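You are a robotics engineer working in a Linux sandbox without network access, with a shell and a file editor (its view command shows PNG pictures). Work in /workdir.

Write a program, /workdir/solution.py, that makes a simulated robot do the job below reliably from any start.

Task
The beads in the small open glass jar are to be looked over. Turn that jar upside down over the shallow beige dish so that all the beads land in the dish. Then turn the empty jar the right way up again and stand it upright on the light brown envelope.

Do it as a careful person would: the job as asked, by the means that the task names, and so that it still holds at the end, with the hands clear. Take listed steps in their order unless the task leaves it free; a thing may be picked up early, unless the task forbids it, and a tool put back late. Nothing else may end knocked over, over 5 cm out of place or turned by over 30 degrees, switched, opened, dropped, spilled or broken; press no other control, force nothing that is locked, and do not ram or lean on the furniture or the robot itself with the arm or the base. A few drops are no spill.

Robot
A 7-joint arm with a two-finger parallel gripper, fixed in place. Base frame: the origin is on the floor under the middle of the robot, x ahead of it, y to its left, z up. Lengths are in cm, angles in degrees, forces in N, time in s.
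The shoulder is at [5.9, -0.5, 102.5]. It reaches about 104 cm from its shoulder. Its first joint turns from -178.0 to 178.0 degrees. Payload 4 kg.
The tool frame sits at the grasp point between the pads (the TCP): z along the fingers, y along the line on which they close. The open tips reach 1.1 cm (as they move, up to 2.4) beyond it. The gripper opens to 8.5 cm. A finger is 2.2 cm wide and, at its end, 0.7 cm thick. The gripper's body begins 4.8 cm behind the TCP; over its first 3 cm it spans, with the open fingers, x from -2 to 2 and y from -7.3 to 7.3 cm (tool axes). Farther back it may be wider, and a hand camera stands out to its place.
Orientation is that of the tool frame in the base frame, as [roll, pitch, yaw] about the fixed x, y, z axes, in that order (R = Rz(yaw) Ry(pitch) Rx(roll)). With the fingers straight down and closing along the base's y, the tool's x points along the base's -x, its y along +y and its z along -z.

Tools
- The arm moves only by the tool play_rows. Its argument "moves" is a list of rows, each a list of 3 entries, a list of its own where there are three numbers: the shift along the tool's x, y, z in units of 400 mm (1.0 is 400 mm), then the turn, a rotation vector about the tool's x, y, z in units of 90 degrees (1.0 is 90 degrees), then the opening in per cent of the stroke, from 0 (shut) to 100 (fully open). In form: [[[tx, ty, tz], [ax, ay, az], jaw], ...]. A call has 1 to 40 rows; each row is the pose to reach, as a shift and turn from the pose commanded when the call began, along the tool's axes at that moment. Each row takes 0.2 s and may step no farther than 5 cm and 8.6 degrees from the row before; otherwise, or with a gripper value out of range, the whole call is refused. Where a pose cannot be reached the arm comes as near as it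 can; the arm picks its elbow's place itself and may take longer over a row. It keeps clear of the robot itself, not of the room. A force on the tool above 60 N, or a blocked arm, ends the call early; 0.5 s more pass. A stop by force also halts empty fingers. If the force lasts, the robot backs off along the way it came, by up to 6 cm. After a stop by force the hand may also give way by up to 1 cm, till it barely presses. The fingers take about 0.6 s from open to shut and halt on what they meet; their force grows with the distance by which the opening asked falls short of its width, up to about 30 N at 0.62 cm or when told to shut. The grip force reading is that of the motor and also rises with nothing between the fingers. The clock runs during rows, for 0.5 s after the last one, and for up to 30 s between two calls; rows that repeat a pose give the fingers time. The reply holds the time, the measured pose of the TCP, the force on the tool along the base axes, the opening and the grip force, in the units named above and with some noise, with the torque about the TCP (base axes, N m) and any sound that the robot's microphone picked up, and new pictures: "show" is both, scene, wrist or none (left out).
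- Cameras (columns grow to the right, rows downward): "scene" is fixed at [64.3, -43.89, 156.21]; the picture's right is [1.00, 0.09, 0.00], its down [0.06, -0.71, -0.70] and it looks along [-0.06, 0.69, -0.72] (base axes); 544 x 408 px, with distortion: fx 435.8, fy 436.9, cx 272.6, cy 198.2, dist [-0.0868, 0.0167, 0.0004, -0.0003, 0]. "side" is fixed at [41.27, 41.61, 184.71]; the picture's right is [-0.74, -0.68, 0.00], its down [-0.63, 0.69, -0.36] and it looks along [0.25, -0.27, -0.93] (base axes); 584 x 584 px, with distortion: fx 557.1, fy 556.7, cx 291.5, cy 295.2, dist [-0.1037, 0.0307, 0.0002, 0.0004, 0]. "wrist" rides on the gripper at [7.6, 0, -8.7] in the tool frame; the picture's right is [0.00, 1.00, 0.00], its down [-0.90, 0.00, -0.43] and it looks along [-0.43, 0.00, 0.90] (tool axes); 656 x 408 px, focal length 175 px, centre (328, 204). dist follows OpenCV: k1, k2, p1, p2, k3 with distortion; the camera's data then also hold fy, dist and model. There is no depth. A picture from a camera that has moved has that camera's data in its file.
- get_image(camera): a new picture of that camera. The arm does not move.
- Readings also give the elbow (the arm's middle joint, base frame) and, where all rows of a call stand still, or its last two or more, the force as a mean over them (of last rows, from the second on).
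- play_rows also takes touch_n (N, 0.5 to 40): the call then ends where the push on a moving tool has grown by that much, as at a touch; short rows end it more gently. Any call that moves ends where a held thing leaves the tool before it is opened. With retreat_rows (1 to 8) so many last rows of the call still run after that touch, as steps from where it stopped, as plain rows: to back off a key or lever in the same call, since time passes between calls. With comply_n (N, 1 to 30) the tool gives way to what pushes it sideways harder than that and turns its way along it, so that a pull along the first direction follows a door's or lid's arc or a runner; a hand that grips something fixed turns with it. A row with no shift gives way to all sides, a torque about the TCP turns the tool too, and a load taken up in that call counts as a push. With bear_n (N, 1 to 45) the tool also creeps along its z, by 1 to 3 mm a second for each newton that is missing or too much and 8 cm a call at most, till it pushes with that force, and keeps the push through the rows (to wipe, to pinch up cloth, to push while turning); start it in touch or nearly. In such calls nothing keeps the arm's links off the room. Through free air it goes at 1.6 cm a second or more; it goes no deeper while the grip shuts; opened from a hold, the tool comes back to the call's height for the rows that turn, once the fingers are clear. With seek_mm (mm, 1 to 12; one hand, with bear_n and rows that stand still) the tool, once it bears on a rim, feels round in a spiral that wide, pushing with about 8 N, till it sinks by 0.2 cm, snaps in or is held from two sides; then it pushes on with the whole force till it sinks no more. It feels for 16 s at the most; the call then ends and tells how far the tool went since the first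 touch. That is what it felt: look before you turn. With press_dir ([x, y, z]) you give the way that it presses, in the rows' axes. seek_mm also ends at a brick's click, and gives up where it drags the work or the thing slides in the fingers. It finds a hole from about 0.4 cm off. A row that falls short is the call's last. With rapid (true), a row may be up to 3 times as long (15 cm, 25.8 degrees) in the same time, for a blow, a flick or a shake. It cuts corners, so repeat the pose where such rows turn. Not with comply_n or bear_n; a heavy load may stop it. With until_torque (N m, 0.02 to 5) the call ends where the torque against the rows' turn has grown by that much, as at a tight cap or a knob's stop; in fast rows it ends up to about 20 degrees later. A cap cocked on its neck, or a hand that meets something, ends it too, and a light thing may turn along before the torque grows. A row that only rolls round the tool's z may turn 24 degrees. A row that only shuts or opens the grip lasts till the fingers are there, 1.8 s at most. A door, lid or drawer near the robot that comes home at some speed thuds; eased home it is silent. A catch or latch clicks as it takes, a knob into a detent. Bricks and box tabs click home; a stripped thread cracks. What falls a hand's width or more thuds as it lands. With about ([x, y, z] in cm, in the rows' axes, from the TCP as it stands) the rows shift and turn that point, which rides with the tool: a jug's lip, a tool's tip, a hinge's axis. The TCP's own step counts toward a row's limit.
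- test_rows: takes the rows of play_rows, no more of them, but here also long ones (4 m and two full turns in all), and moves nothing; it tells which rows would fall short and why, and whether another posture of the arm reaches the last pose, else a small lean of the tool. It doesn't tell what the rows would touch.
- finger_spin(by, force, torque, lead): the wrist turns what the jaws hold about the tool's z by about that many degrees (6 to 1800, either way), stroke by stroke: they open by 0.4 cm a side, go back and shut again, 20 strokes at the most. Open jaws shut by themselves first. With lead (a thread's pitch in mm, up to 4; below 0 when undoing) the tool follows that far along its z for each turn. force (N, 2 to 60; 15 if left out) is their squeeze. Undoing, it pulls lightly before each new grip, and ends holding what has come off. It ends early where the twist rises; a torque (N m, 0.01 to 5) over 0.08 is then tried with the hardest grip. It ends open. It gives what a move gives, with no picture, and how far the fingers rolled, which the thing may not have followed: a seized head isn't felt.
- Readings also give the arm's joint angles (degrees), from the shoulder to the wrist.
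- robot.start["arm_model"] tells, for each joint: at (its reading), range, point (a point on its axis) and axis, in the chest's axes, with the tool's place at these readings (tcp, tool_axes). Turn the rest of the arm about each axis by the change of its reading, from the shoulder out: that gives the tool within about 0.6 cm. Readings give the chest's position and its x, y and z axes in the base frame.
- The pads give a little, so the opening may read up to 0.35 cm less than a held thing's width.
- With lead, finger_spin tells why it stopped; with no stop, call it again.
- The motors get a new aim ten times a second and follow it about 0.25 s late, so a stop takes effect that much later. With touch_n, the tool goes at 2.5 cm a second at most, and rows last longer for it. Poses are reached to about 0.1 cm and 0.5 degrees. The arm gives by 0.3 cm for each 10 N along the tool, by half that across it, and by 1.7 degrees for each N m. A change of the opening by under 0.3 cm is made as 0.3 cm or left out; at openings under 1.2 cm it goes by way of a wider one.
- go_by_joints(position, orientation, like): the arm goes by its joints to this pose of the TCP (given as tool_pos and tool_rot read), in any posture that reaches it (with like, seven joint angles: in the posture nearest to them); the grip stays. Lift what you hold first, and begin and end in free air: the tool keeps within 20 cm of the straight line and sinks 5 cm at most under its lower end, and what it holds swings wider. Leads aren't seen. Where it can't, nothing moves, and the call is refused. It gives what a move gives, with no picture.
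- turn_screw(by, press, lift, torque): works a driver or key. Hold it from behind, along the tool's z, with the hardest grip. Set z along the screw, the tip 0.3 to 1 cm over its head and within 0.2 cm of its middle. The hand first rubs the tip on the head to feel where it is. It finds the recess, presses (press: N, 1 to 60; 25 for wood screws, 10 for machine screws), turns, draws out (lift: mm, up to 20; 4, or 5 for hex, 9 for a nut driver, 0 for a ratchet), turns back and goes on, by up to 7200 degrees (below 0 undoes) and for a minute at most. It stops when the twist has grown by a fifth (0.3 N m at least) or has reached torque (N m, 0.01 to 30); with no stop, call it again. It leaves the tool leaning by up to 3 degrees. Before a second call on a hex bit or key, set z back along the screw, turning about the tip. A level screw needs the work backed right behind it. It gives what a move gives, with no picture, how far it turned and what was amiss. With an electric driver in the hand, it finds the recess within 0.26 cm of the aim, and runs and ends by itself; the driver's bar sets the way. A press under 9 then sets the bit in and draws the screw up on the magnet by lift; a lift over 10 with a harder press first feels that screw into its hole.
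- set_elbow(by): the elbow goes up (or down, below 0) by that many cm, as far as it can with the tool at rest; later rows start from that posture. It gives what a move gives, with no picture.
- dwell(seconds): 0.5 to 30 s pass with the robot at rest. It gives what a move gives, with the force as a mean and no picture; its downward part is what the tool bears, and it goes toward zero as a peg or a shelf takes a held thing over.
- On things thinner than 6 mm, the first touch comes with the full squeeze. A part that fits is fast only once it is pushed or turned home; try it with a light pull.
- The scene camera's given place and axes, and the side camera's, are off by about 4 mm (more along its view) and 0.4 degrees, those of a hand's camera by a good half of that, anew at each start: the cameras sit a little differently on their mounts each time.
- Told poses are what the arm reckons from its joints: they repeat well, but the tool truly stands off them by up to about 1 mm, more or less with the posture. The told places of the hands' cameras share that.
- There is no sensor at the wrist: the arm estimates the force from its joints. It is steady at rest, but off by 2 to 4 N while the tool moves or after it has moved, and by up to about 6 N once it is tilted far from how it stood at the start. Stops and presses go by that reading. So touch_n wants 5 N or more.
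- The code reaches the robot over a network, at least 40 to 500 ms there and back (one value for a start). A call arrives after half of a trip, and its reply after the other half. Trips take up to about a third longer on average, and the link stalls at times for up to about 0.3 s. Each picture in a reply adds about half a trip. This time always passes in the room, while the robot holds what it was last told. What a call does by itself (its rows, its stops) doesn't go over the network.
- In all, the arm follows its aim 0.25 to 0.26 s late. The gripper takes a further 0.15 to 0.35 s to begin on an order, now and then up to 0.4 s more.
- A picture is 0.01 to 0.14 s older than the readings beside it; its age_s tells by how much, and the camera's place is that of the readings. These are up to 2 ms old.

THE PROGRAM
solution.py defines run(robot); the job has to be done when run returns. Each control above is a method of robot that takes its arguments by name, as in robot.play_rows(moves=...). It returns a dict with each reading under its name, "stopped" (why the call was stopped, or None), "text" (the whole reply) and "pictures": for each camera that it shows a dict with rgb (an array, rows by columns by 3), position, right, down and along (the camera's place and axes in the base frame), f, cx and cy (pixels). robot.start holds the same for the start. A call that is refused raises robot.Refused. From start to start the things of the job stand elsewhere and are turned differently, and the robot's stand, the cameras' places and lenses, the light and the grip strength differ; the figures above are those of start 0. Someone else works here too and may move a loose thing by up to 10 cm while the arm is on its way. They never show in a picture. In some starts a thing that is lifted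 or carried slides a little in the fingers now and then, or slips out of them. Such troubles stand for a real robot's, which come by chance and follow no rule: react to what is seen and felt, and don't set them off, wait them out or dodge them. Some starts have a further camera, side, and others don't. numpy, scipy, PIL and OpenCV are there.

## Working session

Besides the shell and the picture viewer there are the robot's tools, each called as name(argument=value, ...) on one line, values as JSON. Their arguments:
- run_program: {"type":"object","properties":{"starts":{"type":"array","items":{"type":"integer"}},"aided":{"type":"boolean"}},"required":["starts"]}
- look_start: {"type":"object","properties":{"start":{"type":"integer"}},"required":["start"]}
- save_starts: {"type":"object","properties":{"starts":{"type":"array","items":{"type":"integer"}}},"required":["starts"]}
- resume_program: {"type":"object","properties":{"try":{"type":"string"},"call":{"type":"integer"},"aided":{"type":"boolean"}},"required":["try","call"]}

Start 0 reads:
clock: 0.0
tool_pos: [42.65, 14.43, 111.63]
tool_rot: [-180.0, 0.1, 179.9]
wrist_force: [0.0, 0.0, 0.0]
ft_torque: [0.0, 0.0, 0.0]
width: 8.51
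grip_force: 0.0
joint angles: [-12.5, 15.7, -46.0, 80.2, 11.3, 88.7, 147.2]
elbow: [16.51, -3.1, 143.11]
chest position: [0.0, 0.02, 102.47]
chest axes: [[1.0, -0.0002, 0.0], [0.0002, 1.0, 0.0], [0.0, 0.0, 1.0]]
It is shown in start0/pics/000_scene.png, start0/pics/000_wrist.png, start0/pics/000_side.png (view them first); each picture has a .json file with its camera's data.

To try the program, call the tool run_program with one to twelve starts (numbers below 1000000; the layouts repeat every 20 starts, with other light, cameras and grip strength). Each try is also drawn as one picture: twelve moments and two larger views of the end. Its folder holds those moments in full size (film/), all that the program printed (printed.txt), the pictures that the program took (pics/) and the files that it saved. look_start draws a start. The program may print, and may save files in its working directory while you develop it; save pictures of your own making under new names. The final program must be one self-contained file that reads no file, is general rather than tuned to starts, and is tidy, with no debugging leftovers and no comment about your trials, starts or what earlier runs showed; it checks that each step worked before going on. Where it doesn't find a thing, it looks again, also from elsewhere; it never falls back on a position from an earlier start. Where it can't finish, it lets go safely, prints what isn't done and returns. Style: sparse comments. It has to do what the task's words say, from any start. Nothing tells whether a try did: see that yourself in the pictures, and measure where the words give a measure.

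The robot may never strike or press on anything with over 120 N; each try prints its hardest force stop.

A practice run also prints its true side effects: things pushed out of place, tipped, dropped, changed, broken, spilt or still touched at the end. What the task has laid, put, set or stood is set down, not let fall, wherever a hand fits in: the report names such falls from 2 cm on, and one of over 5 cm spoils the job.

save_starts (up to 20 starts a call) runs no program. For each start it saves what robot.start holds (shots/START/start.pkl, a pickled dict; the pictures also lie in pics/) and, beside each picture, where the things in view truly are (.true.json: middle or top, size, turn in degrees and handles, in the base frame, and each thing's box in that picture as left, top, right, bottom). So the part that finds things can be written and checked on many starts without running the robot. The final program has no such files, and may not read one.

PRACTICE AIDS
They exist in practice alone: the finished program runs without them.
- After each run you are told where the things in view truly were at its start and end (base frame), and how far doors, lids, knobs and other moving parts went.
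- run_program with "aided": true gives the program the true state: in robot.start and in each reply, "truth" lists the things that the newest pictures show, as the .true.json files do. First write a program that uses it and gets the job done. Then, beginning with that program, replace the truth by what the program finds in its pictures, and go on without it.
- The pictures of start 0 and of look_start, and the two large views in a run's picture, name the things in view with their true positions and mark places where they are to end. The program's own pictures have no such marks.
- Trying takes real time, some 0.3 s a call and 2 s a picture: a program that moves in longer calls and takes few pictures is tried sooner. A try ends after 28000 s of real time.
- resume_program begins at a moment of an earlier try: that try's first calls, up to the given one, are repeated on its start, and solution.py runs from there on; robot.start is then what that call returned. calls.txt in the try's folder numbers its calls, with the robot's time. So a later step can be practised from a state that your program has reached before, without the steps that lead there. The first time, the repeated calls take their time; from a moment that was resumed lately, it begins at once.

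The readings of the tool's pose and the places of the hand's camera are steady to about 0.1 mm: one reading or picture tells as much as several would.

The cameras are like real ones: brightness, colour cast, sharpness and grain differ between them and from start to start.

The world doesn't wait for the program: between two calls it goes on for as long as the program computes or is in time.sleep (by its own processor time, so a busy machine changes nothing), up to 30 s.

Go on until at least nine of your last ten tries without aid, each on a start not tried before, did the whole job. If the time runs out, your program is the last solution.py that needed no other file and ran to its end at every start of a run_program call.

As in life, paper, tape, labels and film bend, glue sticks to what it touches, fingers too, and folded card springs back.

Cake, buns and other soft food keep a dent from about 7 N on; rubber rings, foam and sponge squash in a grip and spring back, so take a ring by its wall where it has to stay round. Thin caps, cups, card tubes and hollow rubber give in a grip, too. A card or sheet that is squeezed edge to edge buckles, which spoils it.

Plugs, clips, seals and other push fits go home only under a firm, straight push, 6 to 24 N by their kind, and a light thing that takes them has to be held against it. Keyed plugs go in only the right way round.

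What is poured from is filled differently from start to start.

```bash
cd /workdir; ls -laR . | head -50; for f in start0/pics/*.json; do echo $f; cat $f; echo; done; python3 -c "import cv2, scipy, numpy; print(cv2.__version__, scipy.__version__, numpy.__version__)"; nproc; free -g
```

```text
.:
total 16
drwxr-xr-x  4 agent agent 4096 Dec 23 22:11 .
drwxr-xr-x 22 root  root  4096 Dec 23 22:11 ..
drwxr-xr-x  2 agent agent 4096 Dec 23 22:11 pics
drwxr-xr-x  3 agent agent 4096 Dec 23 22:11 start0

./pics:
total 8
drwxr-xr-x 2 agent agent 4096 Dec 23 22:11 .
drwxr-xr-x 4 agent agent 4096 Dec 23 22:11 ..

./start0:
total 12
drwxr-xr-x 3 agent agent 4096 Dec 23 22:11 .
drwxr-xr-x 4 agent agent 4096 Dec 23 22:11 ..
drwxr-xr-x 2 agent agent 4096 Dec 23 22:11 pics

./start0/pics:
total 1260
drwxr-xr-x 2 agent agent   4096 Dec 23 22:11 .
drwxr-xr-x 3 agent agent   4096 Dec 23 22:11 ..
-rw-r--r-- 1 agent agent    274 Jan  1  1970 000_scene.json
-rw-r--r-- 1 agent agent 346864 Jan  1  1970 000_scene.png
-rw-r--r-- 1 agent agent    274 Jan  1  1970 000_side.json
-rw-r--r-- 1 agent agent 568490 Jan  1  1970 000_side.png
-rw-r--r-- 1 agent agent    194 Jan  1  1970 000_wrist.json
-rw-r--r-- 1 agent agent 349626 Jan  1  1970 000_wrist.png
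start0/pics/000_scene.json
{"position": [64.3, -43.89, 156.21], "right": [0.9961, 0.0883, 0.0], "down": [0.0633, -0.7141, -0.6972], "along": [-0.0615, 0.6944, -0.7169], "f": 435.8, "cx": 272.6, "cy": 198.2, "fy": 436.9, "dist": [-0.0868, 0.0167, 0.0004, -0.0003, 0], "model": "radial", "age_s": 0.053}
start0/pics/000_side.json
{"position": [41.27, 41.61, 184.71], "right": [-0.7368, -0.6761, 0.0], "down": [-0.6298, 0.6863, -0.3637], "along": [0.2459, -0.268, -0.9315], "f": 557.1, "cx": 291.5, "cy": 295.2, "fy": 556.7, "dist": [-0.1037, 0.0307, 0.0002, 0.0004, 0], "model": "radial", "age_s": 0.093}
start0/pics/000_wrist.json
{"position": [35.06, 14.47, 120.3], "right": [0.0019, 1.0, -0.0005], "down": [0.9028, -0.0015, 0.4302], "along": [0.4302, -0.0013, -0.9028], "f": 175.3, "cx": 328.0, "cy": 204.0, "age_s": 0.032}
4.12.0 1.16.1 2.3.5
2
               total        used        free      shared  buff/cache   available
Mem:               3           0           3           0           0           3
Swap:              0           0           0
```

View /workdir/start0/pics/000_scene.png

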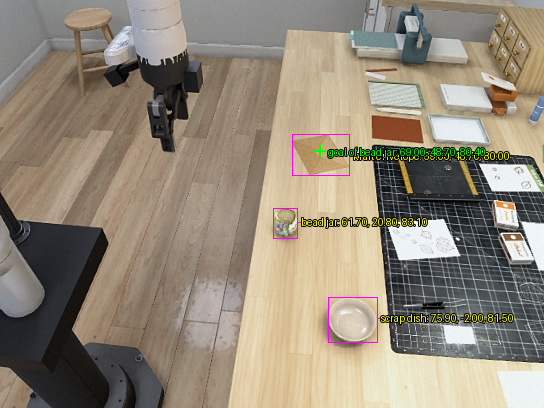

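View /workdir/start0/pics/000_wrist.png

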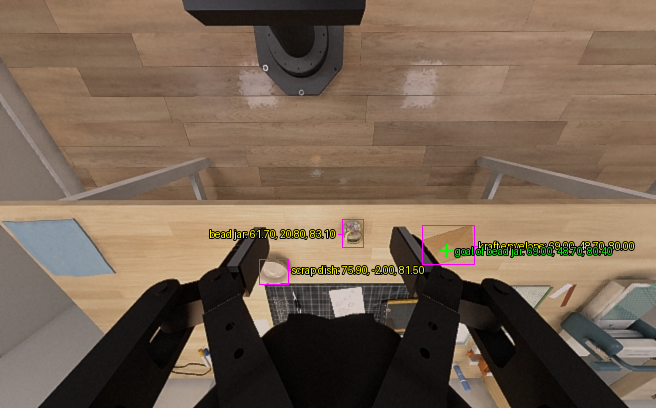

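View /workdir/start0/pics/000_side.png

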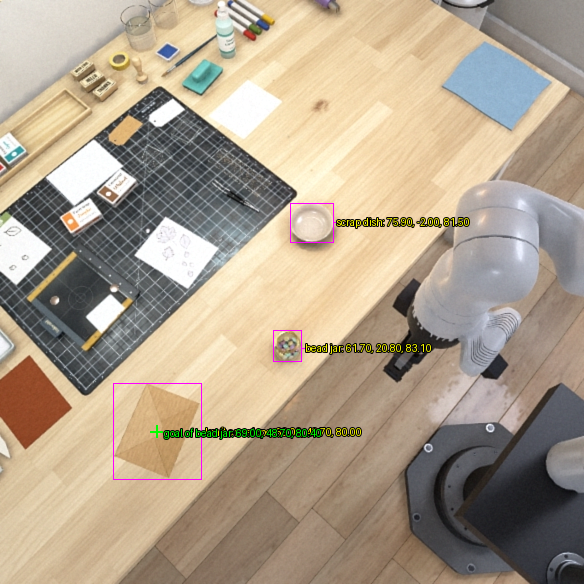

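save_starts(starts=[0,1,2,3,4,5,6,7,8,9,10,11,12,13,14,15,16,17,18,19])

```text
shots/0: start.pkl, pics/000_scene.true.json, pics/000_wrist.true.json, pics/000_side.true.json
shots/1: start.pkl, pics/000_scene.true.json, pics/000_wrist.true.json, pics/000_side.true.json
shots/2: start.pkl, pics/000_scene.true.json, pics/000_wrist.true.json, pics/000_side.true.json
shots/3: start.pkl, pics/000_scene.true.json, pics/000_wrist.true.json, pics/000_side.true.json
shots/4: start.pkl, pics/000_scene.true.json, pics/000_wrist.true.json, pics/000_side.true.json
shots/5: start.pkl, pics/000_scene.true.json, pics/000_wrist.true.json, pics/000_side.true.json
shots/6: start.pkl, pics/000_scene.true.json, pics/000_wrist.true.json, pics/000_side.true.json
shots/7: start.pkl, pics/000_scene.true.json, pics/000_wrist.true.json, pics/000_side.true.json
shots/8: start.pkl, pics/000_scene.true.json, pics/000_wrist.true.json, pics/000_side.true.json
shots/9: start.pkl, pics/000_scene.true.json, pics/000_wrist.true.json, pics/000_side.true.json
shots/10: start.pkl, pics/000_scene.true.json, pics/000_wrist.true.json, pics/000_side.true.json
shots/11: start.pkl, pics/000_scene.true.json, pics/000_wrist.true.json, pics/000_side.true.json
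shots/12: start.pkl, pics/000_scene.true.json, pics/000_wrist.true.json, pics/000_side.true.json
shots/13: start.pkl, pics/000_scene.true.json, pics/000_wrist.true.json, pics/000_side.true.json
shots/14: start.pkl, pics/000_scene.true.json, pics/000_wrist.true.json, pics/000_side.true.json
shots/15: start.pkl, pics/000_scene.true.json, pics/000_wrist.true.json, pics/000_side.true.json
shots/16: start.pkl, pics/000_scene.true.json, pics/000_wrist.true.json, pics/000_side.true.json
shots/17: start.pkl, pics/000_scene.true.json, pics/000_wrist.true.json, pics/000_side.true.json
shots/18: start.pkl, pics/000_scene.true.json, pics/000_wrist.true.json, pics/000_side.true.json
shots/19: start.pkl, pics/000_scene.true.json, pics/000_wrist.true.json, pics/000_side.true.json
```

```bash
cd /workdir; ls -R shots/0; cat shots/0/pics/000_scene.true.json; echo; python3 -c "
import pickle
s=pickle.load(open('shots/0/start.pkl','rb'))
for k,v in s.items():
    if k=='pictures':
        for c,p in v.items():
            print(c,{a:(b if a!='rgb' else b.shape) for a,b in p.items()})
    else: print(k,':',v)
"
```

```text
shots/0:
pics
start.pkl

shots/0/pics:
000_scene.json
000_scene.png
000_scene.true.json
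000_side.json
000_side.png
000_side.true.json
000_wrist.json
000_wrist.png
000_wrist.true.json
{"time_s": 0.0, "things": [{"name": "bead jar", "centre": [61.7, 20.8, 83.1], "size": [5.2, 5.2, 6.3], "yaw": 85.0, "tilt": 0, "foot_top_z": [80.0, 86.3], "box": [273, 208, 297, 238]}, {"name": "scrap dish", "centre": [75.9, -2.0, 81.5], "size": [9.0, 8.8, 3.1], "yaw": 65.0, "tilt": 0, "foot_top_z": [80.0, 83.1], "box": [328, 297, 377, 342]}, {"name": "kraft envelope", "centre": [69.0, 48.7, 80.0], "size": [14.6, 11.1, 0.1], "yaw": -67.0, "tilt": 0, "foot_top_z": [80.0, 80.1], "box": [292, 134, 349, 175]}]}
stopped : None
text : clock: 0.0
tool_pos: [42.65, 14.43, 111.63]
tool_rot: [-180.0, 0.1, 179.9]
wrist_force: [0.0, 0.0, 0.0]
ft_torque: [0.0, 0.0, 0.0]
width: 8.51
grip_force: 0.0
joint angles: [-12.5, 15.7, -46.0, 80.2, 11.3, 88.7, 147.2]
elbow: [16.51, -3.1, 143.11]
chest position: [0.0, 0.02, 102.47]
chest axes: [[1.0, -0.0002, 0.0], [0.0002, 1.0, 0.0], [0.0, 0.0, 1.0]]
clock : 0.0
tool_pos : [42.65, 14.43, 111.63]
tool_rot : [-180.0, 0.1, 179.9]
wrist_force : [0.0, 0.0, 0.0]
ft_torque : [0.0, 0.0, 0.0]
width : 8.51
grip_force : 0.0
joint angles : [-12.5, 15.7, -46.0, 80.2, 11.3, 88.7, 147.2]
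elbow : [16.51, -3.1, 143.11]
chest position : [0.0, 0.02, 102.47]
chest axes : [[1.0, -0.0002, 0.0], [0.0002, 1.0, 0.0], [0.0, 0.0, 1.0]]
scene {'position': array([ 64.3 , -43.89, 156.21]), 'right': array([0.9961, 0.0883, 0.    ]), 'down': array([ 0.0633, -0.7141, -0.6972]), 'along': array([-0.0615,  0.6944, -0.7169]), 'f': 435.8, 'cx': 272.6, 'cy': 198.2, 'fy': 436.9, 'dist': array([-0.0868,  0.0167,  0.0004, -0.0003,  0.    ]), 'model': 'radial', 'age_s': 0.053, 'rgb': (408, 544, 3)}
wrist {'position': array([ 35.06,  14.47, 120.3 ]), 'right': array([ 1.9e-03,  1.0e+00, -5.0e-04]), 'down': array([ 0.9028, -0.0015,  0.4302]), 'along': array([ 0.4302, -0.0013, -0.9028]), 'f': 175.3, 'cx': 328.0, 'cy': 204.0, 'age_s': 0.032, 'rgb': (408, 656, 3)}
side {'position': array([ 41.27,  41.61, 184.71]), 'right': array([-0.7368, -0.6761,  0.    ]), 'down': array([-0.6298,  0.6863, -0.3637]), 'along': array([ 0.2459, -0.268 , -0.9315]), 'f': 557.1, 'cx': 291.5, 'cy': 295.2, 'fy': 556.7, 'dist': array([-0.1037,  0.0307,  0.0002,  0.0004,  0.    ]), 'model': 'radial', 'age_s': 0.093, 'rgb': (584, 584, 3)}
arm_model : {'at': [-12.49, 15.68, -46.04, 80.19, 11.28, 88.74, 147.21], 'range': [[-175.0, 175.0], [-126.0, 126.0], [-175.0, 175.0], [2.0, 145.0], [-175.0, 175.0], [-117.0, 117.0], [-175.0, 175.0]], 'point': [[6.0, 0.0, -12.84], [5.88, -0.53, 0.0], [11.3, -2.38, 20.26], [16.51, -3.08, 40.64], [33.71, 8.71, 40.33], [42.61, 14.45, 40.11], [42.63, 14.46, 23.36]], 'axis': [[0.0, 0.0, 1.0], [0.2162, 0.9763, 0.0], [-0.2638, 0.0584, -0.9628], [-0.5266, 0.8276, 0.1945], [-0.8413, -0.5402, 0.0208], [-0.5404, 0.8414, -0.0012], [-0.0017, 0.0003, 1.0]], 'slides': [False, False, False, False, False, False, False], 'tcp': [42.65, 14.45, 9.16], 'tool_axes': [[-1.0, 0.0015, -0.0017], [0.0015, 1.0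, -0.0003], [0.0017, -0.0003, -1.0]]}
```

```bash
cd /workdir; cat > ov.py <<'E'
import pickle, json, numpy as np, cv2
ims=[]
for i in range(20):
    s=pickle.load(open(f'shots/{i}/start.pkl','rb'))
    T={}
    for c in s['pictures']:
        for t in json.load(open(f'shots/{i}/pics/000_{c}.true.json'))['things']: T.setdefault(t['name'],[t,[]])[1].append(c[:2])
    print(i, list(s['pictures']), s['tool_pos'], s['tool_rot'], s['chest position'], s['joint angles'])
    for c in ('scene','side'):
        if c in s['pictures']:
            p=s['pictures'][c]; print('    ',c,p['position'],p['along'],p['f'],p['rgb'].shape)
    print('    wrist',s['pictures']['wrist']['f'],s['pictures']['wrist']['rgb'].shape)
    for n,(t,cs) in T.items(): print('    ',n,t['centre'],t['size'],t['yaw'],t['foot_top_z'],cs)
E
python3 ov.py
```

```text
0 ['scene', 'wrist', 'side'] [42.65, 14.43, 111.63] [-180.0, 0.1, 179.9] [0.0, 0.02, 102.47] [-12.5, 15.7, -46.0, 80.2, 11.3, 88.7, 147.2]
     scene [ 64.3  -43.89 156.21] [-0.0615  0.6944 -0.7169] 435.8 (408, 544, 3)
     side [ 41.27  41.61 184.71] [ 0.2459 -0.268  -0.9315] 557.1 (584, 584, 3)
    wrist 175.3 (408, 656, 3)
     bead jar [61.7, 20.8, 83.1] [5.2, 5.2, 6.3] 85.0 [80.0, 86.3] ['sc', 'wr', 'si']
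     scrap dish [75.9, -2.0, 81.5] [9.0, 8.8, 3.1] 65.0 [80.0, 83.1] ['sc', 'wr', 'si']
     kraft envelope [69.0, 48.7, 80.0] [14.6, 11.1, 0.1] -67.0 [80.0, 80.1] ['sc', 'wr', 'si']
1 ['scene', 'wrist', 'side'] [35.78, -11.64, 116.29] [180.0, 0.0, 180.0] [-0.02, -0.01, 102.47] [-15.3, 0.7, 6.4, 84.4, -0.1, 94.8, -158.3]
     scene [  9.89  47.26 156.52] [ 0.4115 -0.5443 -0.7311] 416.5 (408, 544, 3)
     side [ 65.02  20.74 173.34] [-0.3276 -0.2023 -0.9229] 653.5 (584, 584, 3)
    wrist 175.3 (408, 656, 3)
     bead jar [61.0, 5.7, 83.1] [5.2, 5.2, 6.3] -37.0 [80.0, 86.3] ['sc', 'wr', 'si']
     scrap dish [52.1, -4.7, 81.5] [9.0, 8.8, 3.1] 76.0 [80.0, 83.1] ['sc', 'wr', 'si']
     kraft envelope [51.2, 24.1, 80.0] [14.6, 11.1, 0.1] -78.0 [80.0, 80.1] ['sc', 'wr', 'si']
2 ['scene', 'wrist', 'side'] [38.62, -24.91, 112.88] [179.9, 0.1, 179.8] [0.01, -0.02, 102.49] [-18.3, 13.5, 26.0, 76.8, -6.0, 91.0, -136.5]
     scene [ 72.29 -43.86 162.84] [-0.3015  0.5283 -0.7937] 512.1 (408, 544, 3)
     side [ 49.68  13.24 182.1 ] [-0.0015 -0.1445 -0.9895] 551.4 (584, 584, 3)
    wrist 175.3 (408, 656, 3)
     bead jar [53.3, -1.0, 83.1] [5.2, 5.2, 6.3] -135.0 [80.0, 86.3] ['sc', 'wr', 'si']
     scrap dish [67.8, 1.7, 81.5] [9.0, 8.8, 3.1] 120.0 [80.0, 83.1] ['sc', 'wr', 'si']
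     kraft envelope [63.5, 26.1, 80.0] [14.6, 11.1, 0.1] 147.0 [80.0, 80.1] ['sc', 'wr', 'si']
3 ['scene', 'wrist', 'side'] [35.78, -11.6, 115.49] [179.9, 0.0, -180.0] [0.01, -0.0, 102.48] [-14.5, 0.6, 7.2, 86.0, -0.1, 93.5, -158.3]
     scene [124.05  27.71 144.17] [-0.7859 -0.2377 -0.5708] 442.6 (408, 544, 3)
     side [ 78.69   6.31 180.68] [-3.007e-01  8.000e-04 -9.537e-01] 580.7 (584, 584, 3)
    wrist 175.3 (408, 656, 3)
     bead jar [69.8, -0.1, 83.1] [5.2, 5.2, 6.3] 104.0 [80.0, 86.3] ['sc', 'wr', 'si']
     scrap dish [63.9, -15.2, 81.5] [9.0, 8.8, 3.1] -148.0 [80.0, 83.1] ['sc', 'wr', 'si']
     kraft envelope [67.1, 31.7, 80.0] [14.6, 11.1, 0.1] 162.0 [80.0, 80.1] ['sc', 'wr', 'si']
4 ['scene', 'wrist', 'side'] [33.86, -16.41, 119.18] [180.0, -0.1, 179.8] [-0.01, -0.0, 102.5] [-0.4, 1.2, 31.6, 78.7, -0.6, 100.3, -148.3]
     scene [ 61.87  75.21 161.53] [-0.124  -0.6683 -0.7335] 359.1 (408, 544, 3)
     side [ 25.3   13.52 183.24] [ 0.3037 -0.0779 -0.9496] 501.2 (584, 584, 3)
    wrist 175.3 (408, 656, 3)
     bead jar [67.6, 10.9, 83.1] [5.2, 5.2, 6.3] 10.0 [80.0, 86.3] ['sc', 'wr', 'si']
     scrap dish [54.1, -11.2, 81.5] [9.0, 8.8, 3.1] 91.0 [80.0, 83.1] ['sc', 'wr', 'si']
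     kraft envelope [61.6, 38.2, 80.0] [14.6, 11.1, 0.1] -65.0 [80.0, 80.1] ['sc', 'wr', 'si']
5 ['scene', 'wrist', 'side'] [37.34, -4.33, 114.22] [-179.9, -0.1, -179.9] [-0.0, -0.02, 102.46] [-122.3, -29.3, -70.3, 87.1, -27.9, 102.0, -131.6]
     scene [115.74  37.78 195.35] [-0.5699 -0.2177 -0.7924] 512.1 (408, 544, 3)
     side [ 29.39  23.69 182.97] [ 0.26   -0.1031 -0.9601] 686.0 (584, 584, 3)
    wrist 175.3 (408, 656, 3)
     bead jar [53.6, 16.2, 83.1] [5.2, 5.2, 6.3] -135.0 [80.0, 86.3] ['sc', 'wr', 'si']
     scrap dish [57.4, -9.5, 81.5] [9.0, 8.8, 3.1] 135.0 [80.0, 83.1] ['sc', 'wr', 'si']
     kraft envelope [56.2, 36.5, 80.0] [14.6, 11.1, 0.1] 109.0 [80.0, 80.1] ['sc', 'wr', 'si']
6 ['scene', 'wrist', 'side'] [42.18, 3.38, 114.08] [180.0, 0.1, 180.0] [0.01, -0.0, 102.47] [-49.8, 24.0, -84.6, 80.4, 24.1, 96.5, 148.7]
     scene [124.13 -59.65 181.41] [-0.4711  0.517  -0.7146] 512.1 (408, 544, 3)
     side [ 95.02  55.97 219.16] [-0.2381 -0.3236 -0.9158] 678.6 (584, 584, 3)
    wrist 175.3 (408, 656, 3)
     bead jar [61.6, 20.2, 83.1] [5.2, 5.2, 6.3] 23.0 [80.0, 86.3] ['sc', 'wr', 'si']
     scrap dish [79.2, -15.9, 81.5] [9.0, 8.8, 3.1] -4.0 [80.0, 83.1] ['sc', 'wr', 'si']
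     kraft envelope [71.8, 49.9, 80.0] [14.6, 11.1, 0.1] 34.0 [80.0, 80.1] ['sc', 'wr', 'si']
7 ['scene', 'wrist', 'side'] [42.83, -12.95, 110.94] [180.0, 0.0, -180.0] [-0.0, -0.01, 102.49] [3.0, 10.7, 28.4, 83.9, -5.1, 86.6, -154.8]
     scene [113.11 -32.56 141.05] [-0.6899  0.4118 -0.5954] 468.5 (408, 544, 3)
     side [ 38.59  26.5  179.3 ] [ 0.2515 -0.229  -0.9404] 582.5 (584, 584, 3)
    wrist 175.3 (408, 656, 3)
     bead jar [64.2, 8.7, 83.1] [5.2, 5.2, 6.3] 125.0 [80.0, 86.3] ['sc', 'wr', 'si']
     scrap dish [66.7, -12.1, 81.5] [9.0, 8.8, 3.1] 121.0 [80.0, 83.1] ['sc', 'wr', 'si']
     kraft envelope [61.4, 26.4, 80.0] [14.6, 11.1, 0.1] 66.0 [80.0, 80.1] ['sc', 'wr', 'si']
8 ['scene', 'wrist', 'side'] [30.14, -22.52, 120.51] [180.0, 0.1, 180.0] [0.01, -0.02, 102.48] [-17.6, 2.7, 27.8, 74.8, -1.3, 102.8, -134.9]
     scene [133.62  18.03 143.04] [-0.838  -0.1557 -0.523 ] 417.2 (408, 544, 3)
     side [ 59.17  29.05 186.78] [-0.0336 -0.3041 -0.952 ] 526.1 (584, 584, 3)
    wrist 175.3 (408, 656, 3)
     bead jar [57.0, 15.7, 83.1] [5.2, 5.2, 6.3] 2.0 [80.0, 86.3] ['sc', 'wr', 'si']
     scrap dish [77.9, -14.1, 81.5] [9.0, 8.8, 3.1] 86.0 [80.0, 83.1] ['sc', 'wr', 'si']
     kraft envelope [73.3, 28.2, 80.0] [14.6, 11.1, 0.1] -161.0 [80.0, 80.1] ['sc', 'wr', 'si']
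9 ['scene', 'wrist', 'side'] [38.42, 25.26, 111.94] [180.0, 0.0, -180.0] [0.01, -0.0, 102.46] [35.0, 13.4, -3.8, 77.6, 0.9, 89.0, 141.3]
     scene [106.2   69.16 147.9 ] [-0.6038 -0.5447 -0.582 ] 432.3 (408, 544, 3)
     side [ 71.41  -5.44 178.26] [-0.2514  0.2261 -0.9411] 504.9 (584, 584, 3)
    wrist 175.3 (408, 656, 3)
     bead jar [73.6, 24.1, 83.1] [5.2, 5.2, 6.3] -21.0 [80.0, 86.3] ['sc', 'wr', 'si']
     scrap dish [55.2, 3.6, 81.5] [9.0, 8.8, 3.1] -127.0 [80.0, 83.1] ['sc', 'wr', 'si']
     kraft envelope [66.5, 41.5, 80.0] [14.6, 11.1, 0.1] -109.0 [80.0, 80.1] ['sc', 'wr', 'si']
10 ['scene', 'wrist', 'side'] [37.58, -2.53, 116.32] [-179.9, 0.1, 180.0] [-0.01, -0.01, 102.48] [-119.9, -28.6, -69.8, 83.2, -27.8, 105.4, -135.4]
     scene [ 54.87 -27.96 169.56] [-0.0465  0.5238 -0.8506] 420.8 (408, 544, 3)
     side [ 66.25  32.   184.99] [-0.1181 -0.1834 -0.9759] 482.2 (584, 584, 3)
    wrist 175.3 (408, 656, 3)
     bead jar [58.4, 33.1, 83.1] [5.2, 5.2, 6.3] 166.0 [80.0, 86.3] ['sc', 'wr', 'si']
     scrap dish [66.1, -1.7, 81.5] [9.0, 8.8, 3.1] 52.0 [80.0, 83.1] ['sc', 'wr', 'si']
     kraft envelope [67.8, 48.2, 80.0] [14.6, 11.1, 0.1] -76.0 [80.0, 80.1] ['sc', 'wr', 'si']
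11 ['scene', 'wrist', 'side'] [30.75, 34.2, 110.55] [179.9, 0.0, 179.9] [0.01, -0.0, 102.49] [55.6, 14.8, 2.3, 78.2, -0.6, 87.0, 126.6]
     scene [108.53  23.1  167.55] [-0.5939  0.071  -0.8014] 477.6 (408, 544, 3)
     side [ 61.45  66.88 179.18] [-0.0764 -0.4088 -0.9094] 477.7 (584, 584, 3)
    wrist 175.3 (408, 656, 3)
     bead jar [77.5, 37.9, 83.1] [5.2, 5.2, 6.3] -32.0 [80.0, 86.3] ['sc', 'wr', 'si']
     scrap dish [61.5, 11.1, 81.5] [9.0, 8.8, 3.1] -111.0 [80.0, 83.1] ['sc', 'wr', 'si']
     kraft envelope [68.1, 57.0, 80.0] [14.6, 11.1, 0.1] 49.0 [80.0, 80.1] ['sc', 'wr', 'si']
12 ['scene', 'wrist', 'side'] [43.12, 16.07, 112.17] [180.0, 0.1, -179.9] [0.02, -0.02, 102.49] [-7.8, 16.8, -43.6, 77.4, 11.5, 90.1, 145.5]
     scene [114.47  18.88 148.96] [-0.7921  0.0704 -0.6063] 495.9 (408, 544, 3)
     side [ 70.5   21.57 217.31] [-0.2147  0.008  -0.9766] 697.9 (584, 584, 3)
    wrist 175.3 (408, 656, 3)
     bead jar [48.2, 23.1, 83.1] [5.2, 5.2, 6.3] 76.0 [80.0, 86.3] ['sc', 'wr', 'si']
     scrap dish [49.5, 8.1, 81.5] [9.0, 8.8, 3.1] -66.0 [80.0, 83.1] ['sc', 'wr', 'si']
     kraft envelope [58.0, 48.2, 80.0] [14.6, 11.1, 0.1] 65.0 [80.0, 80.1] ['sc', 'wr', 'si']
13 ['scene', 'wrist', 'side'] [33.88, -16.41, 119.6] [-180.0, 0.1, 180.0] [0.0, 0.01, 102.48] [-0.1, 1.3, 32.1, 77.8, -0.8, 101.0, -148.1]
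     scene [ 89.18 -36.51 147.98] [-0.5387  0.5045 -0.6748] 484.3 (408, 544, 3)
     side [ 73.33  31.21 215.77] [-0.2551 -0.1394 -0.9568] 697.9 (584, 584, 3)
    wrist 175.3 (408, 656, 3)
     bead jar [47.0, 16.2, 83.1] [5.2, 5.2, 6.3] -178.0 [80.0, 86.3] ['sc', 'wr', 'si']
     scrap dish [56.6, -2.4, 81.5] [9.0, 8.8, 3.1] -137.0 [80.0, 83.1] ['sc', 'wr', 'si']
     kraft envelope [55.3, 41.4, 80.0] [14.6, 11.1, 0.1] -144.0 [80.0, 80.1] ['sc', 'wr', 'si']
14 ['scene', 'wrist', 'side'] [36.8, 8.1, 119.68] [180.0, 0.1, 179.9] [0.01, 0.01, 102.47] [122.9, -24.0, 72.5, 79.1, 24.0, 107.0, 135.4]
     scene [117.01  38.57 151.08] [-0.7261 -0.2736 -0.6308] 437.8 (408, 544, 3)
     side [ 61.49  45.34 176.37] [-0.05   -0.3446 -0.9374] 633.7 (584, 584, 3)
    wrist 175.3 (408, 656, 3)
     bead jar [63.4, 12.0, 83.1] [5.2, 5.2, 6.3] -131.0 [80.0, 86.3] ['sc', 'wr', 'si']
     scrap dish [74.3, 5.8, 81.5] [9.0, 8.8, 3.1] 79.0 [80.0, 83.1] ['sc', 'wr', 'si']
     kraft envelope [65.6, 34.2, 80.0] [14.6, 11.1, 0.1] 19.0 [80.0, 80.1] ['sc', 'wr', 'si']
15 ['scene', 'wrist', 'side'] [37.67, -1.84, 117.6] [-179.8, 0.1, -179.9] [0.01, -0.01, 102.48] [-120.1, -29.1, -69.0, 80.6, -28.5, 108.2, -135.8]
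     scene [ 71.11 -47.89 151.78] [-0.2752  0.6783 -0.6813] 436.7 (408, 544, 3)
     side [ 65.12  16.32 188.51] [-0.1375  0.0119 -0.9904] 480.3 (584, 584, 3)
    wrist 175.3 (408, 656, 3)
     bead jar [63.1, 27.5, 83.1] [5.2, 5.2, 6.3] 49.0 [80.0, 86.3] ['sc', 'wr', 'si']
     scrap dish [60.1, -4.5, 81.5] [9.0, 8.8, 3.1] 152.0 [80.0, 83.1] ['sc', 'wr', 'si']
     kraft envelope [66.6, 50.7, 80.0] [14.6, 11.1, 0.1] 96.0 [80.0, 80.1] ['sc', 'wr', 'si']
16 ['scene', 'wrist', 'side'] [37.28, -5.15, 117.42] [-180.0, 0.0, -180.0] [-0.01, -0.01, 102.48] [103.9, -32.5, 65.7, 83.8, 31.0, 108.1, 148.4]
     scene [ 80.01  68.52 138.24] [-0.3459 -0.7767 -0.5264] 413.3 (408, 544, 3)
     side [ 57.15  13.09 177.02] [-0.0565 -0.1042 -0.9929] 693.9 (584, 584, 3)
    wrist 175.3 (408, 656, 3)
     bead jar [62.9, 3.7, 83.1] [5.2, 5.2, 6.3] -162.0 [80.0, 86.3] ['sc', 'wr', 'si']
     scrap dish [61.3, -9.8, 81.5] [9.0, 8.8, 3.1] -34.0 [80.0, 83.1] ['sc', 'wr', 'si']
     kraft envelope [65.2, 21.0, 80.0] [14.6, 11.1, 0.1] 151.0 [80.0, 80.1] ['sc', 'wr', 'si']
17 ['scene', 'wrist', 'side'] [27.43, 25.73, 116.34] [180.0, 0.0, 180.0] [-0.0, -0.0, 102.48] [49.7, 3.0, -0.3, 81.9, 0.0, 95.1, 130.0]
     scene [ 50.12  68.27 168.5 ] [-0.0435 -0.6177 -0.7852] 373.8 (408, 544, 3)
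     side [ 54.9  -15.57 186.02] [-0.0494  0.2344 -0.9709] 582.2 (584, 584, 3)
    wrist 175.3 (408, 656, 3)
     bead jar [60.5, 17.9, 83.1] [5.2, 5.2, 6.3] -119.0 [80.0, 86.3] ['sc', 'wr', 'si']
     scrap dish [69.4, -15.7, 81.5] [9.0, 8.8, 3.1] 148.0 [80.0, 83.1] ['sc', 'wr', 'si']
     kraft envelope [65.5, 33.4, 80.0] [14.6, 11.1, 0.1] 124.0 [80.0, 80.1] ['sc', 'wr', 'si']
18 ['scene', 'wrist', 'side'] [45.37, 3.82, 111.44] [180.0, -0.1, 179.9] [-0.0, 0.0, 102.49] [131.7, -36.8, 82.8, 82.9, 37.1, 100.1, 136.7]
     scene [109.79  23.74 167.62] [-0.6106 -0.1371 -0.78  ] 432.0 (408, 544, 3)
     side [ 50.48   0.87 185.48] [ 0.0365  0.0827 -0.9959] 491.0 (584, 584, 3)
    wrist 175.3 (408, 656, 3)
     bead jar [67.5, 11.6, 83.1] [5.2, 5.2, 6.3] 27.0 [80.0, 86.3] ['sc', 'wr', 'si']
     scrap dish [60.7, -12.4, 81.5] [9.0, 8.8, 3.1] 81.0 [80.0, 83.1] ['sc', 'wr', 'si']
     kraft envelope [67.9, 37.5, 80.0] [14.6, 11.1, 0.1] 46.0 [80.0, 80.1] ['sc', 'wr', 'si']
19 ['scene', 'wrist', 'side'] [34.92, 13.91, 120.45] [-179.9, 0.1, -179.9] [0.01, -0.0, 102.48] [20.1, 2.1, -5.7, 75.3, 0.3, 102.6, 154.3]
     scene [ 61.84 -30.73 168.51] [-0.0892  0.4937 -0.8651] 427.2 (408, 544, 3)
     side [ 80.81  38.08 177.84] [-0.257  -0.3164 -0.9132] 515.1 (584, 584, 3)
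    wrist 175.3 (408, 656, 3)
     bead jar [66.4, 23.6, 83.1] [5.2, 5.2, 6.3] 50.0 [80.0, 86.3] ['sc', 'wr', 'si']
     scrap dish [69.3, -7.4, 81.5] [9.0, 8.8, 3.1] -5.0 [80.0, 83.1] ['sc', 'wr', 'si']
     kraft envelope [72.3, 39.9, 80.0] [14.6, 11.1, 0.1] -26.0 [80.0, 80.1] ['sc', 'wr', 'si']
```

```bash
cd /workdir; mkdir -p v; cat > mont.py <<'E'
import pickle, numpy as np, cv2
for c,cols,per in (('scene',3,9),('side',3,6),('wrist',2,8)):
    ims=[]
    for i in range(20):
        s=pickle.load(open(f'shots/{i}/start.pkl','rb'))
        im=s['pictures'][c]['rgb'][:,:,::-1].copy()
        cv2.putText(im,str(i),(5,20),0,0.7,(0,0,255),2)
        ims.append(im)
    for k in range(0,20,per):
        g=ims[k:k+per]
        while len(g)%cols: g.append(g[0]*0)
        cv2.imwrite(f'v/m_{c}_{k}.jpg',np.vstack([np.hstack(g[j:j+cols]) for j in range(0,len(g),cols)]),[1,90])
E
python3 mont.py; ls v
```

```text
m_scene_0.jpg
m_scene_18.jpg
m_scene_9.jpg
m_side_0.jpg
m_side_12.jpg
m_side_18.jpg
m_side_6.jpg
m_wrist_0.jpg
m_wrist_16.jpg
m_wrist_8.jpg
```

View /workdir/v/m_scene_0.jpg

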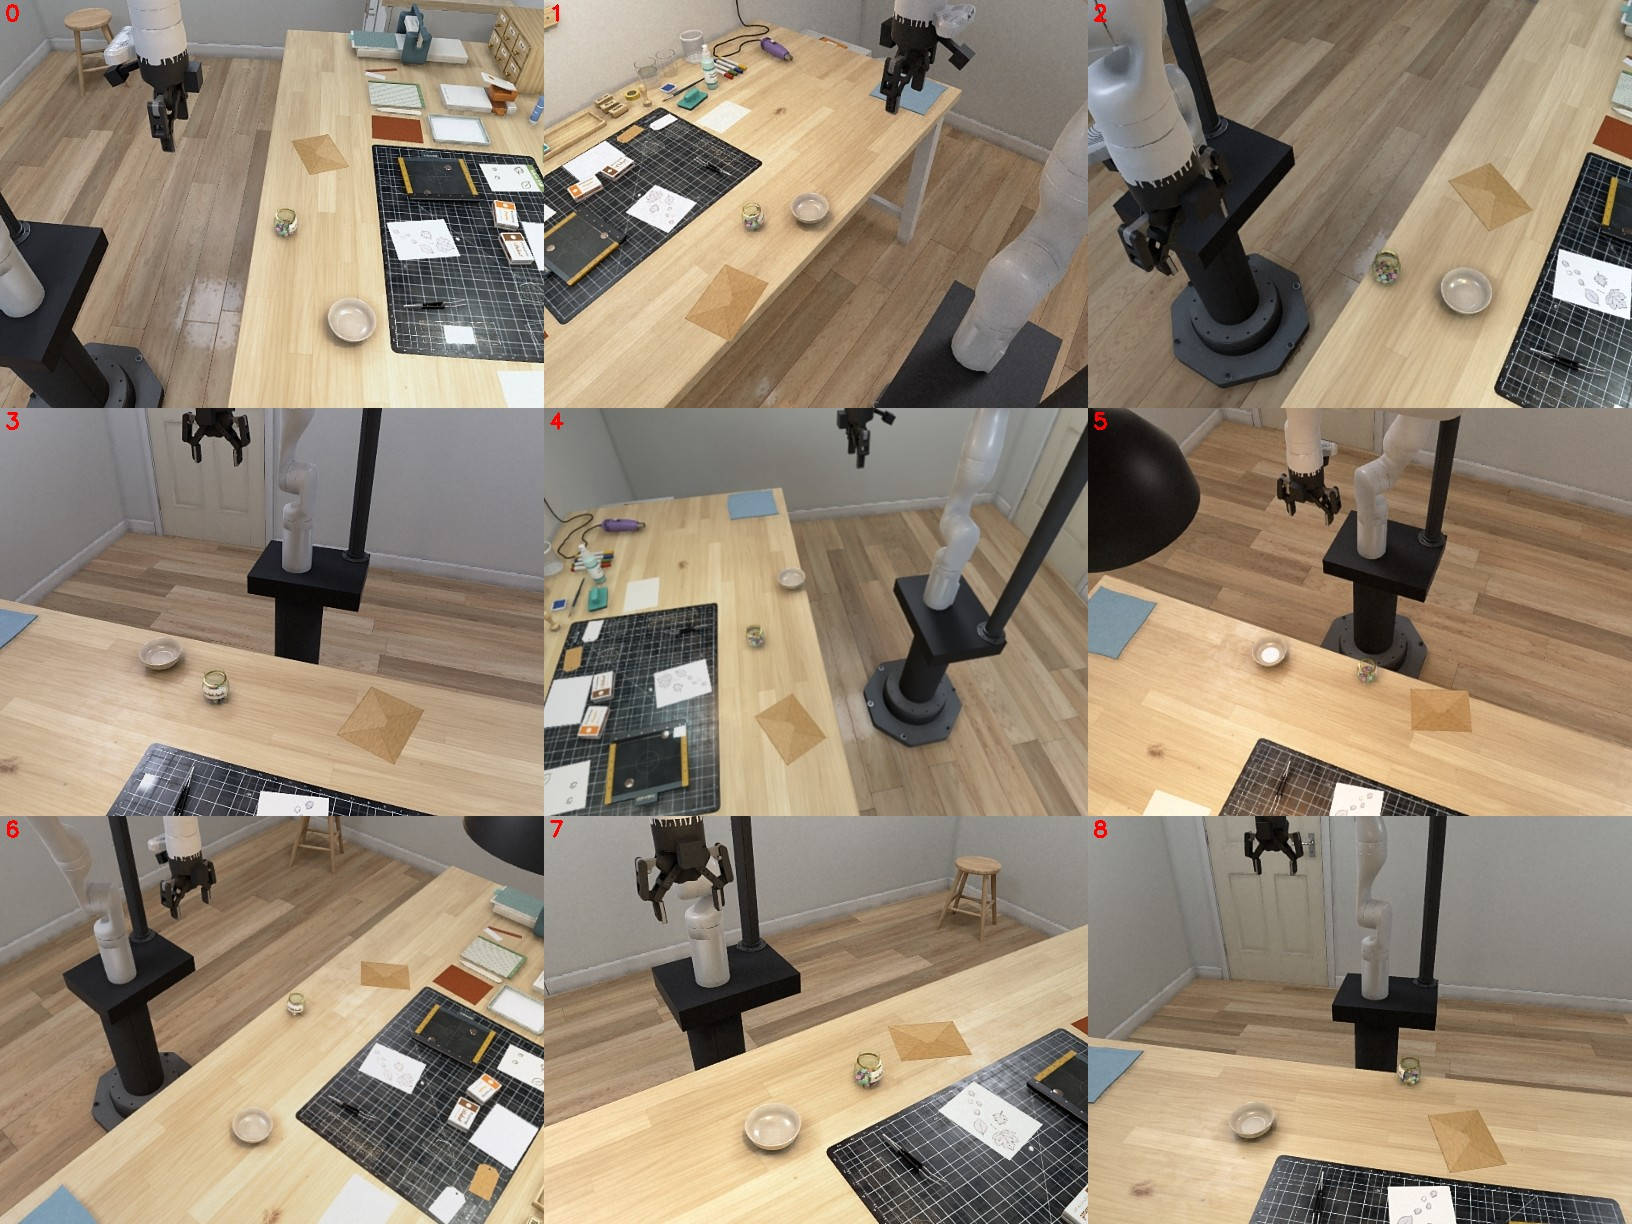

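View /workdir/v/m_scene_9.jpg

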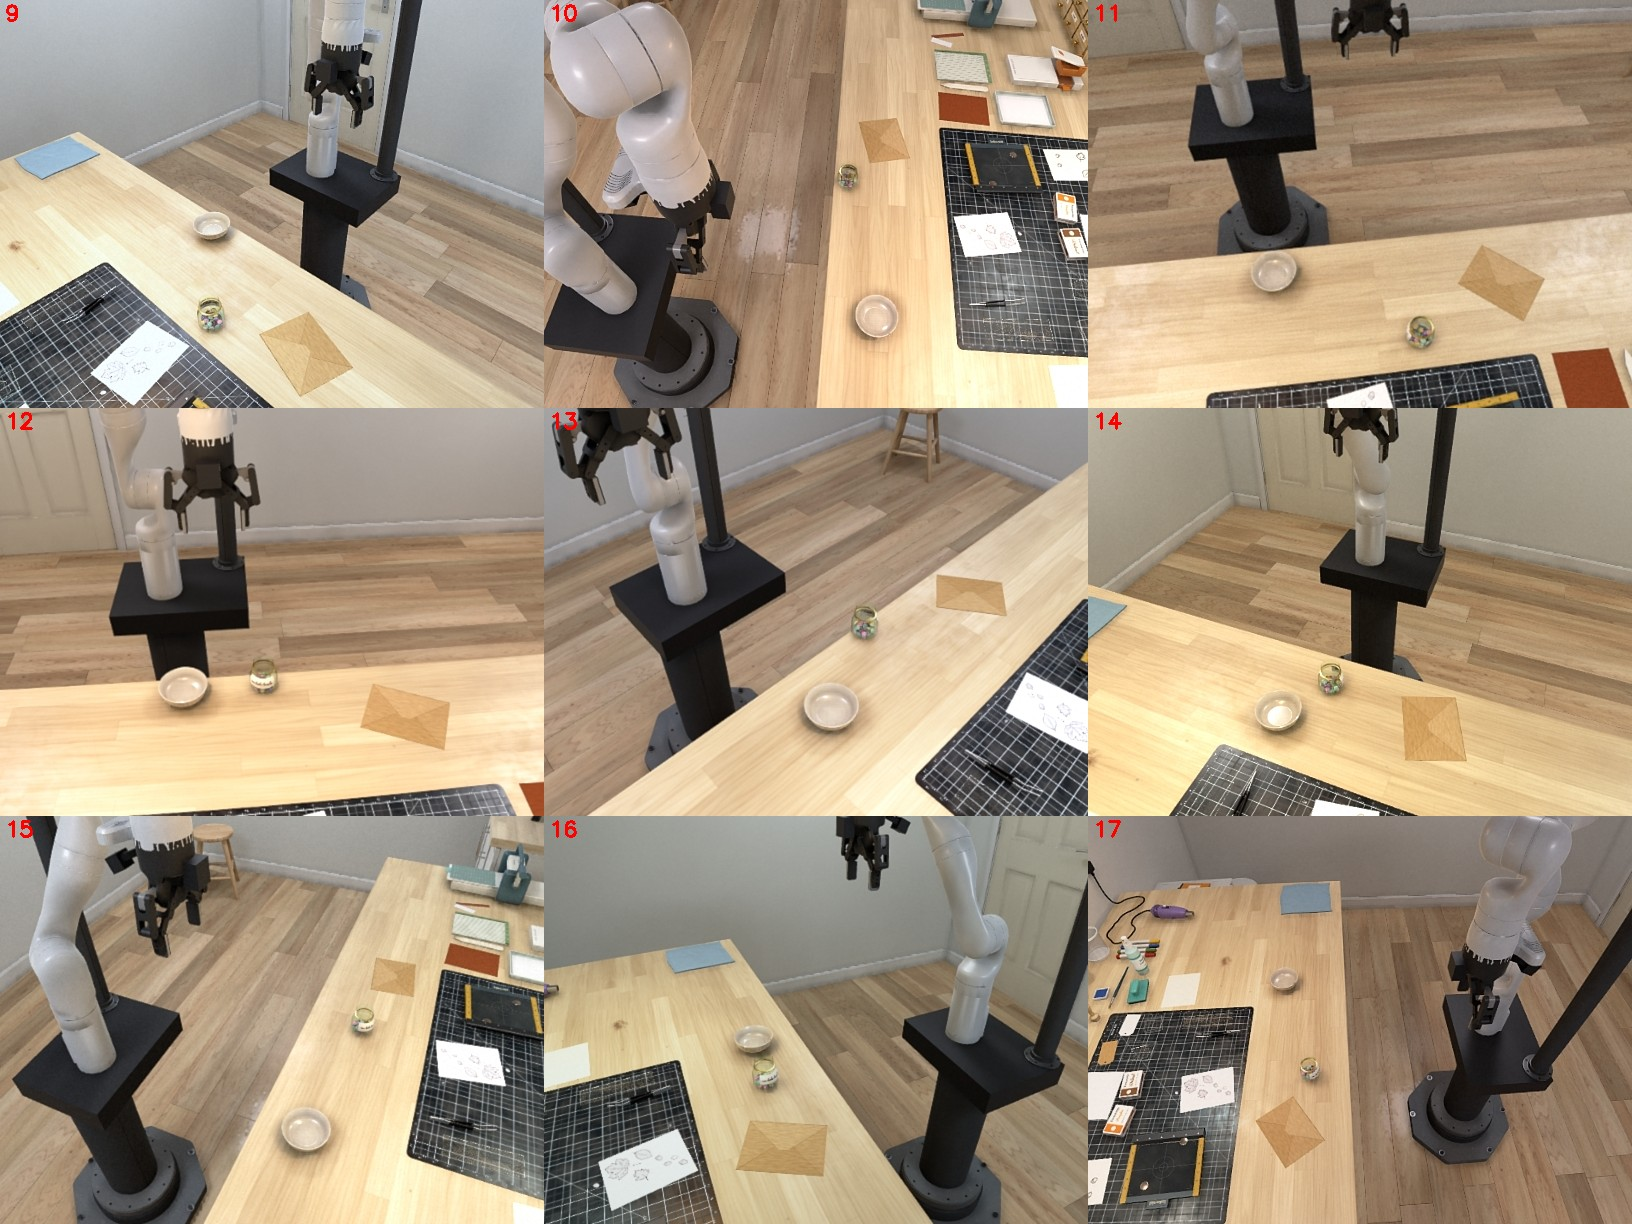

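```bash
cd /workdir; cat > crop.py <<'E'
import pickle, json, numpy as np, cv2
rows=[]
for name,c in (('bead jar','scene'),('bead jar','side'),('scrap dish','scene')):
    ims=[]
    for i in range(20):
        s=pickle.load(open(f'shots/{i}/start.pkl','rb'))
        im=s['pictures'][c]['rgb'][:,:,::-1]
        t=[t for t in json.load(open(f'shots/{i}/pics/000_{c}.true.json'))['things'] if t['name']==name][0]
        b=t['box']; cx,cy=(b[0]+b[2])//2,(b[1]+b[3])//2; r=int(max(b[2]-b[0],b[3]-b[1])*0.7)
        ims.append(cv2.resize(im[max(0,cy-r):cy+r,max(0,cx-r):cx+r],(160,160),interpolation=cv2.INTER_CUBIC))
    rows+= [np.hstack(ims[:10]),np.hstack(ims[10:])]
cv2.imwrite('v/crops.jpg',np.vstack(rows),[1,92])
E
python3 crop.py
```

```text
(no output)
```

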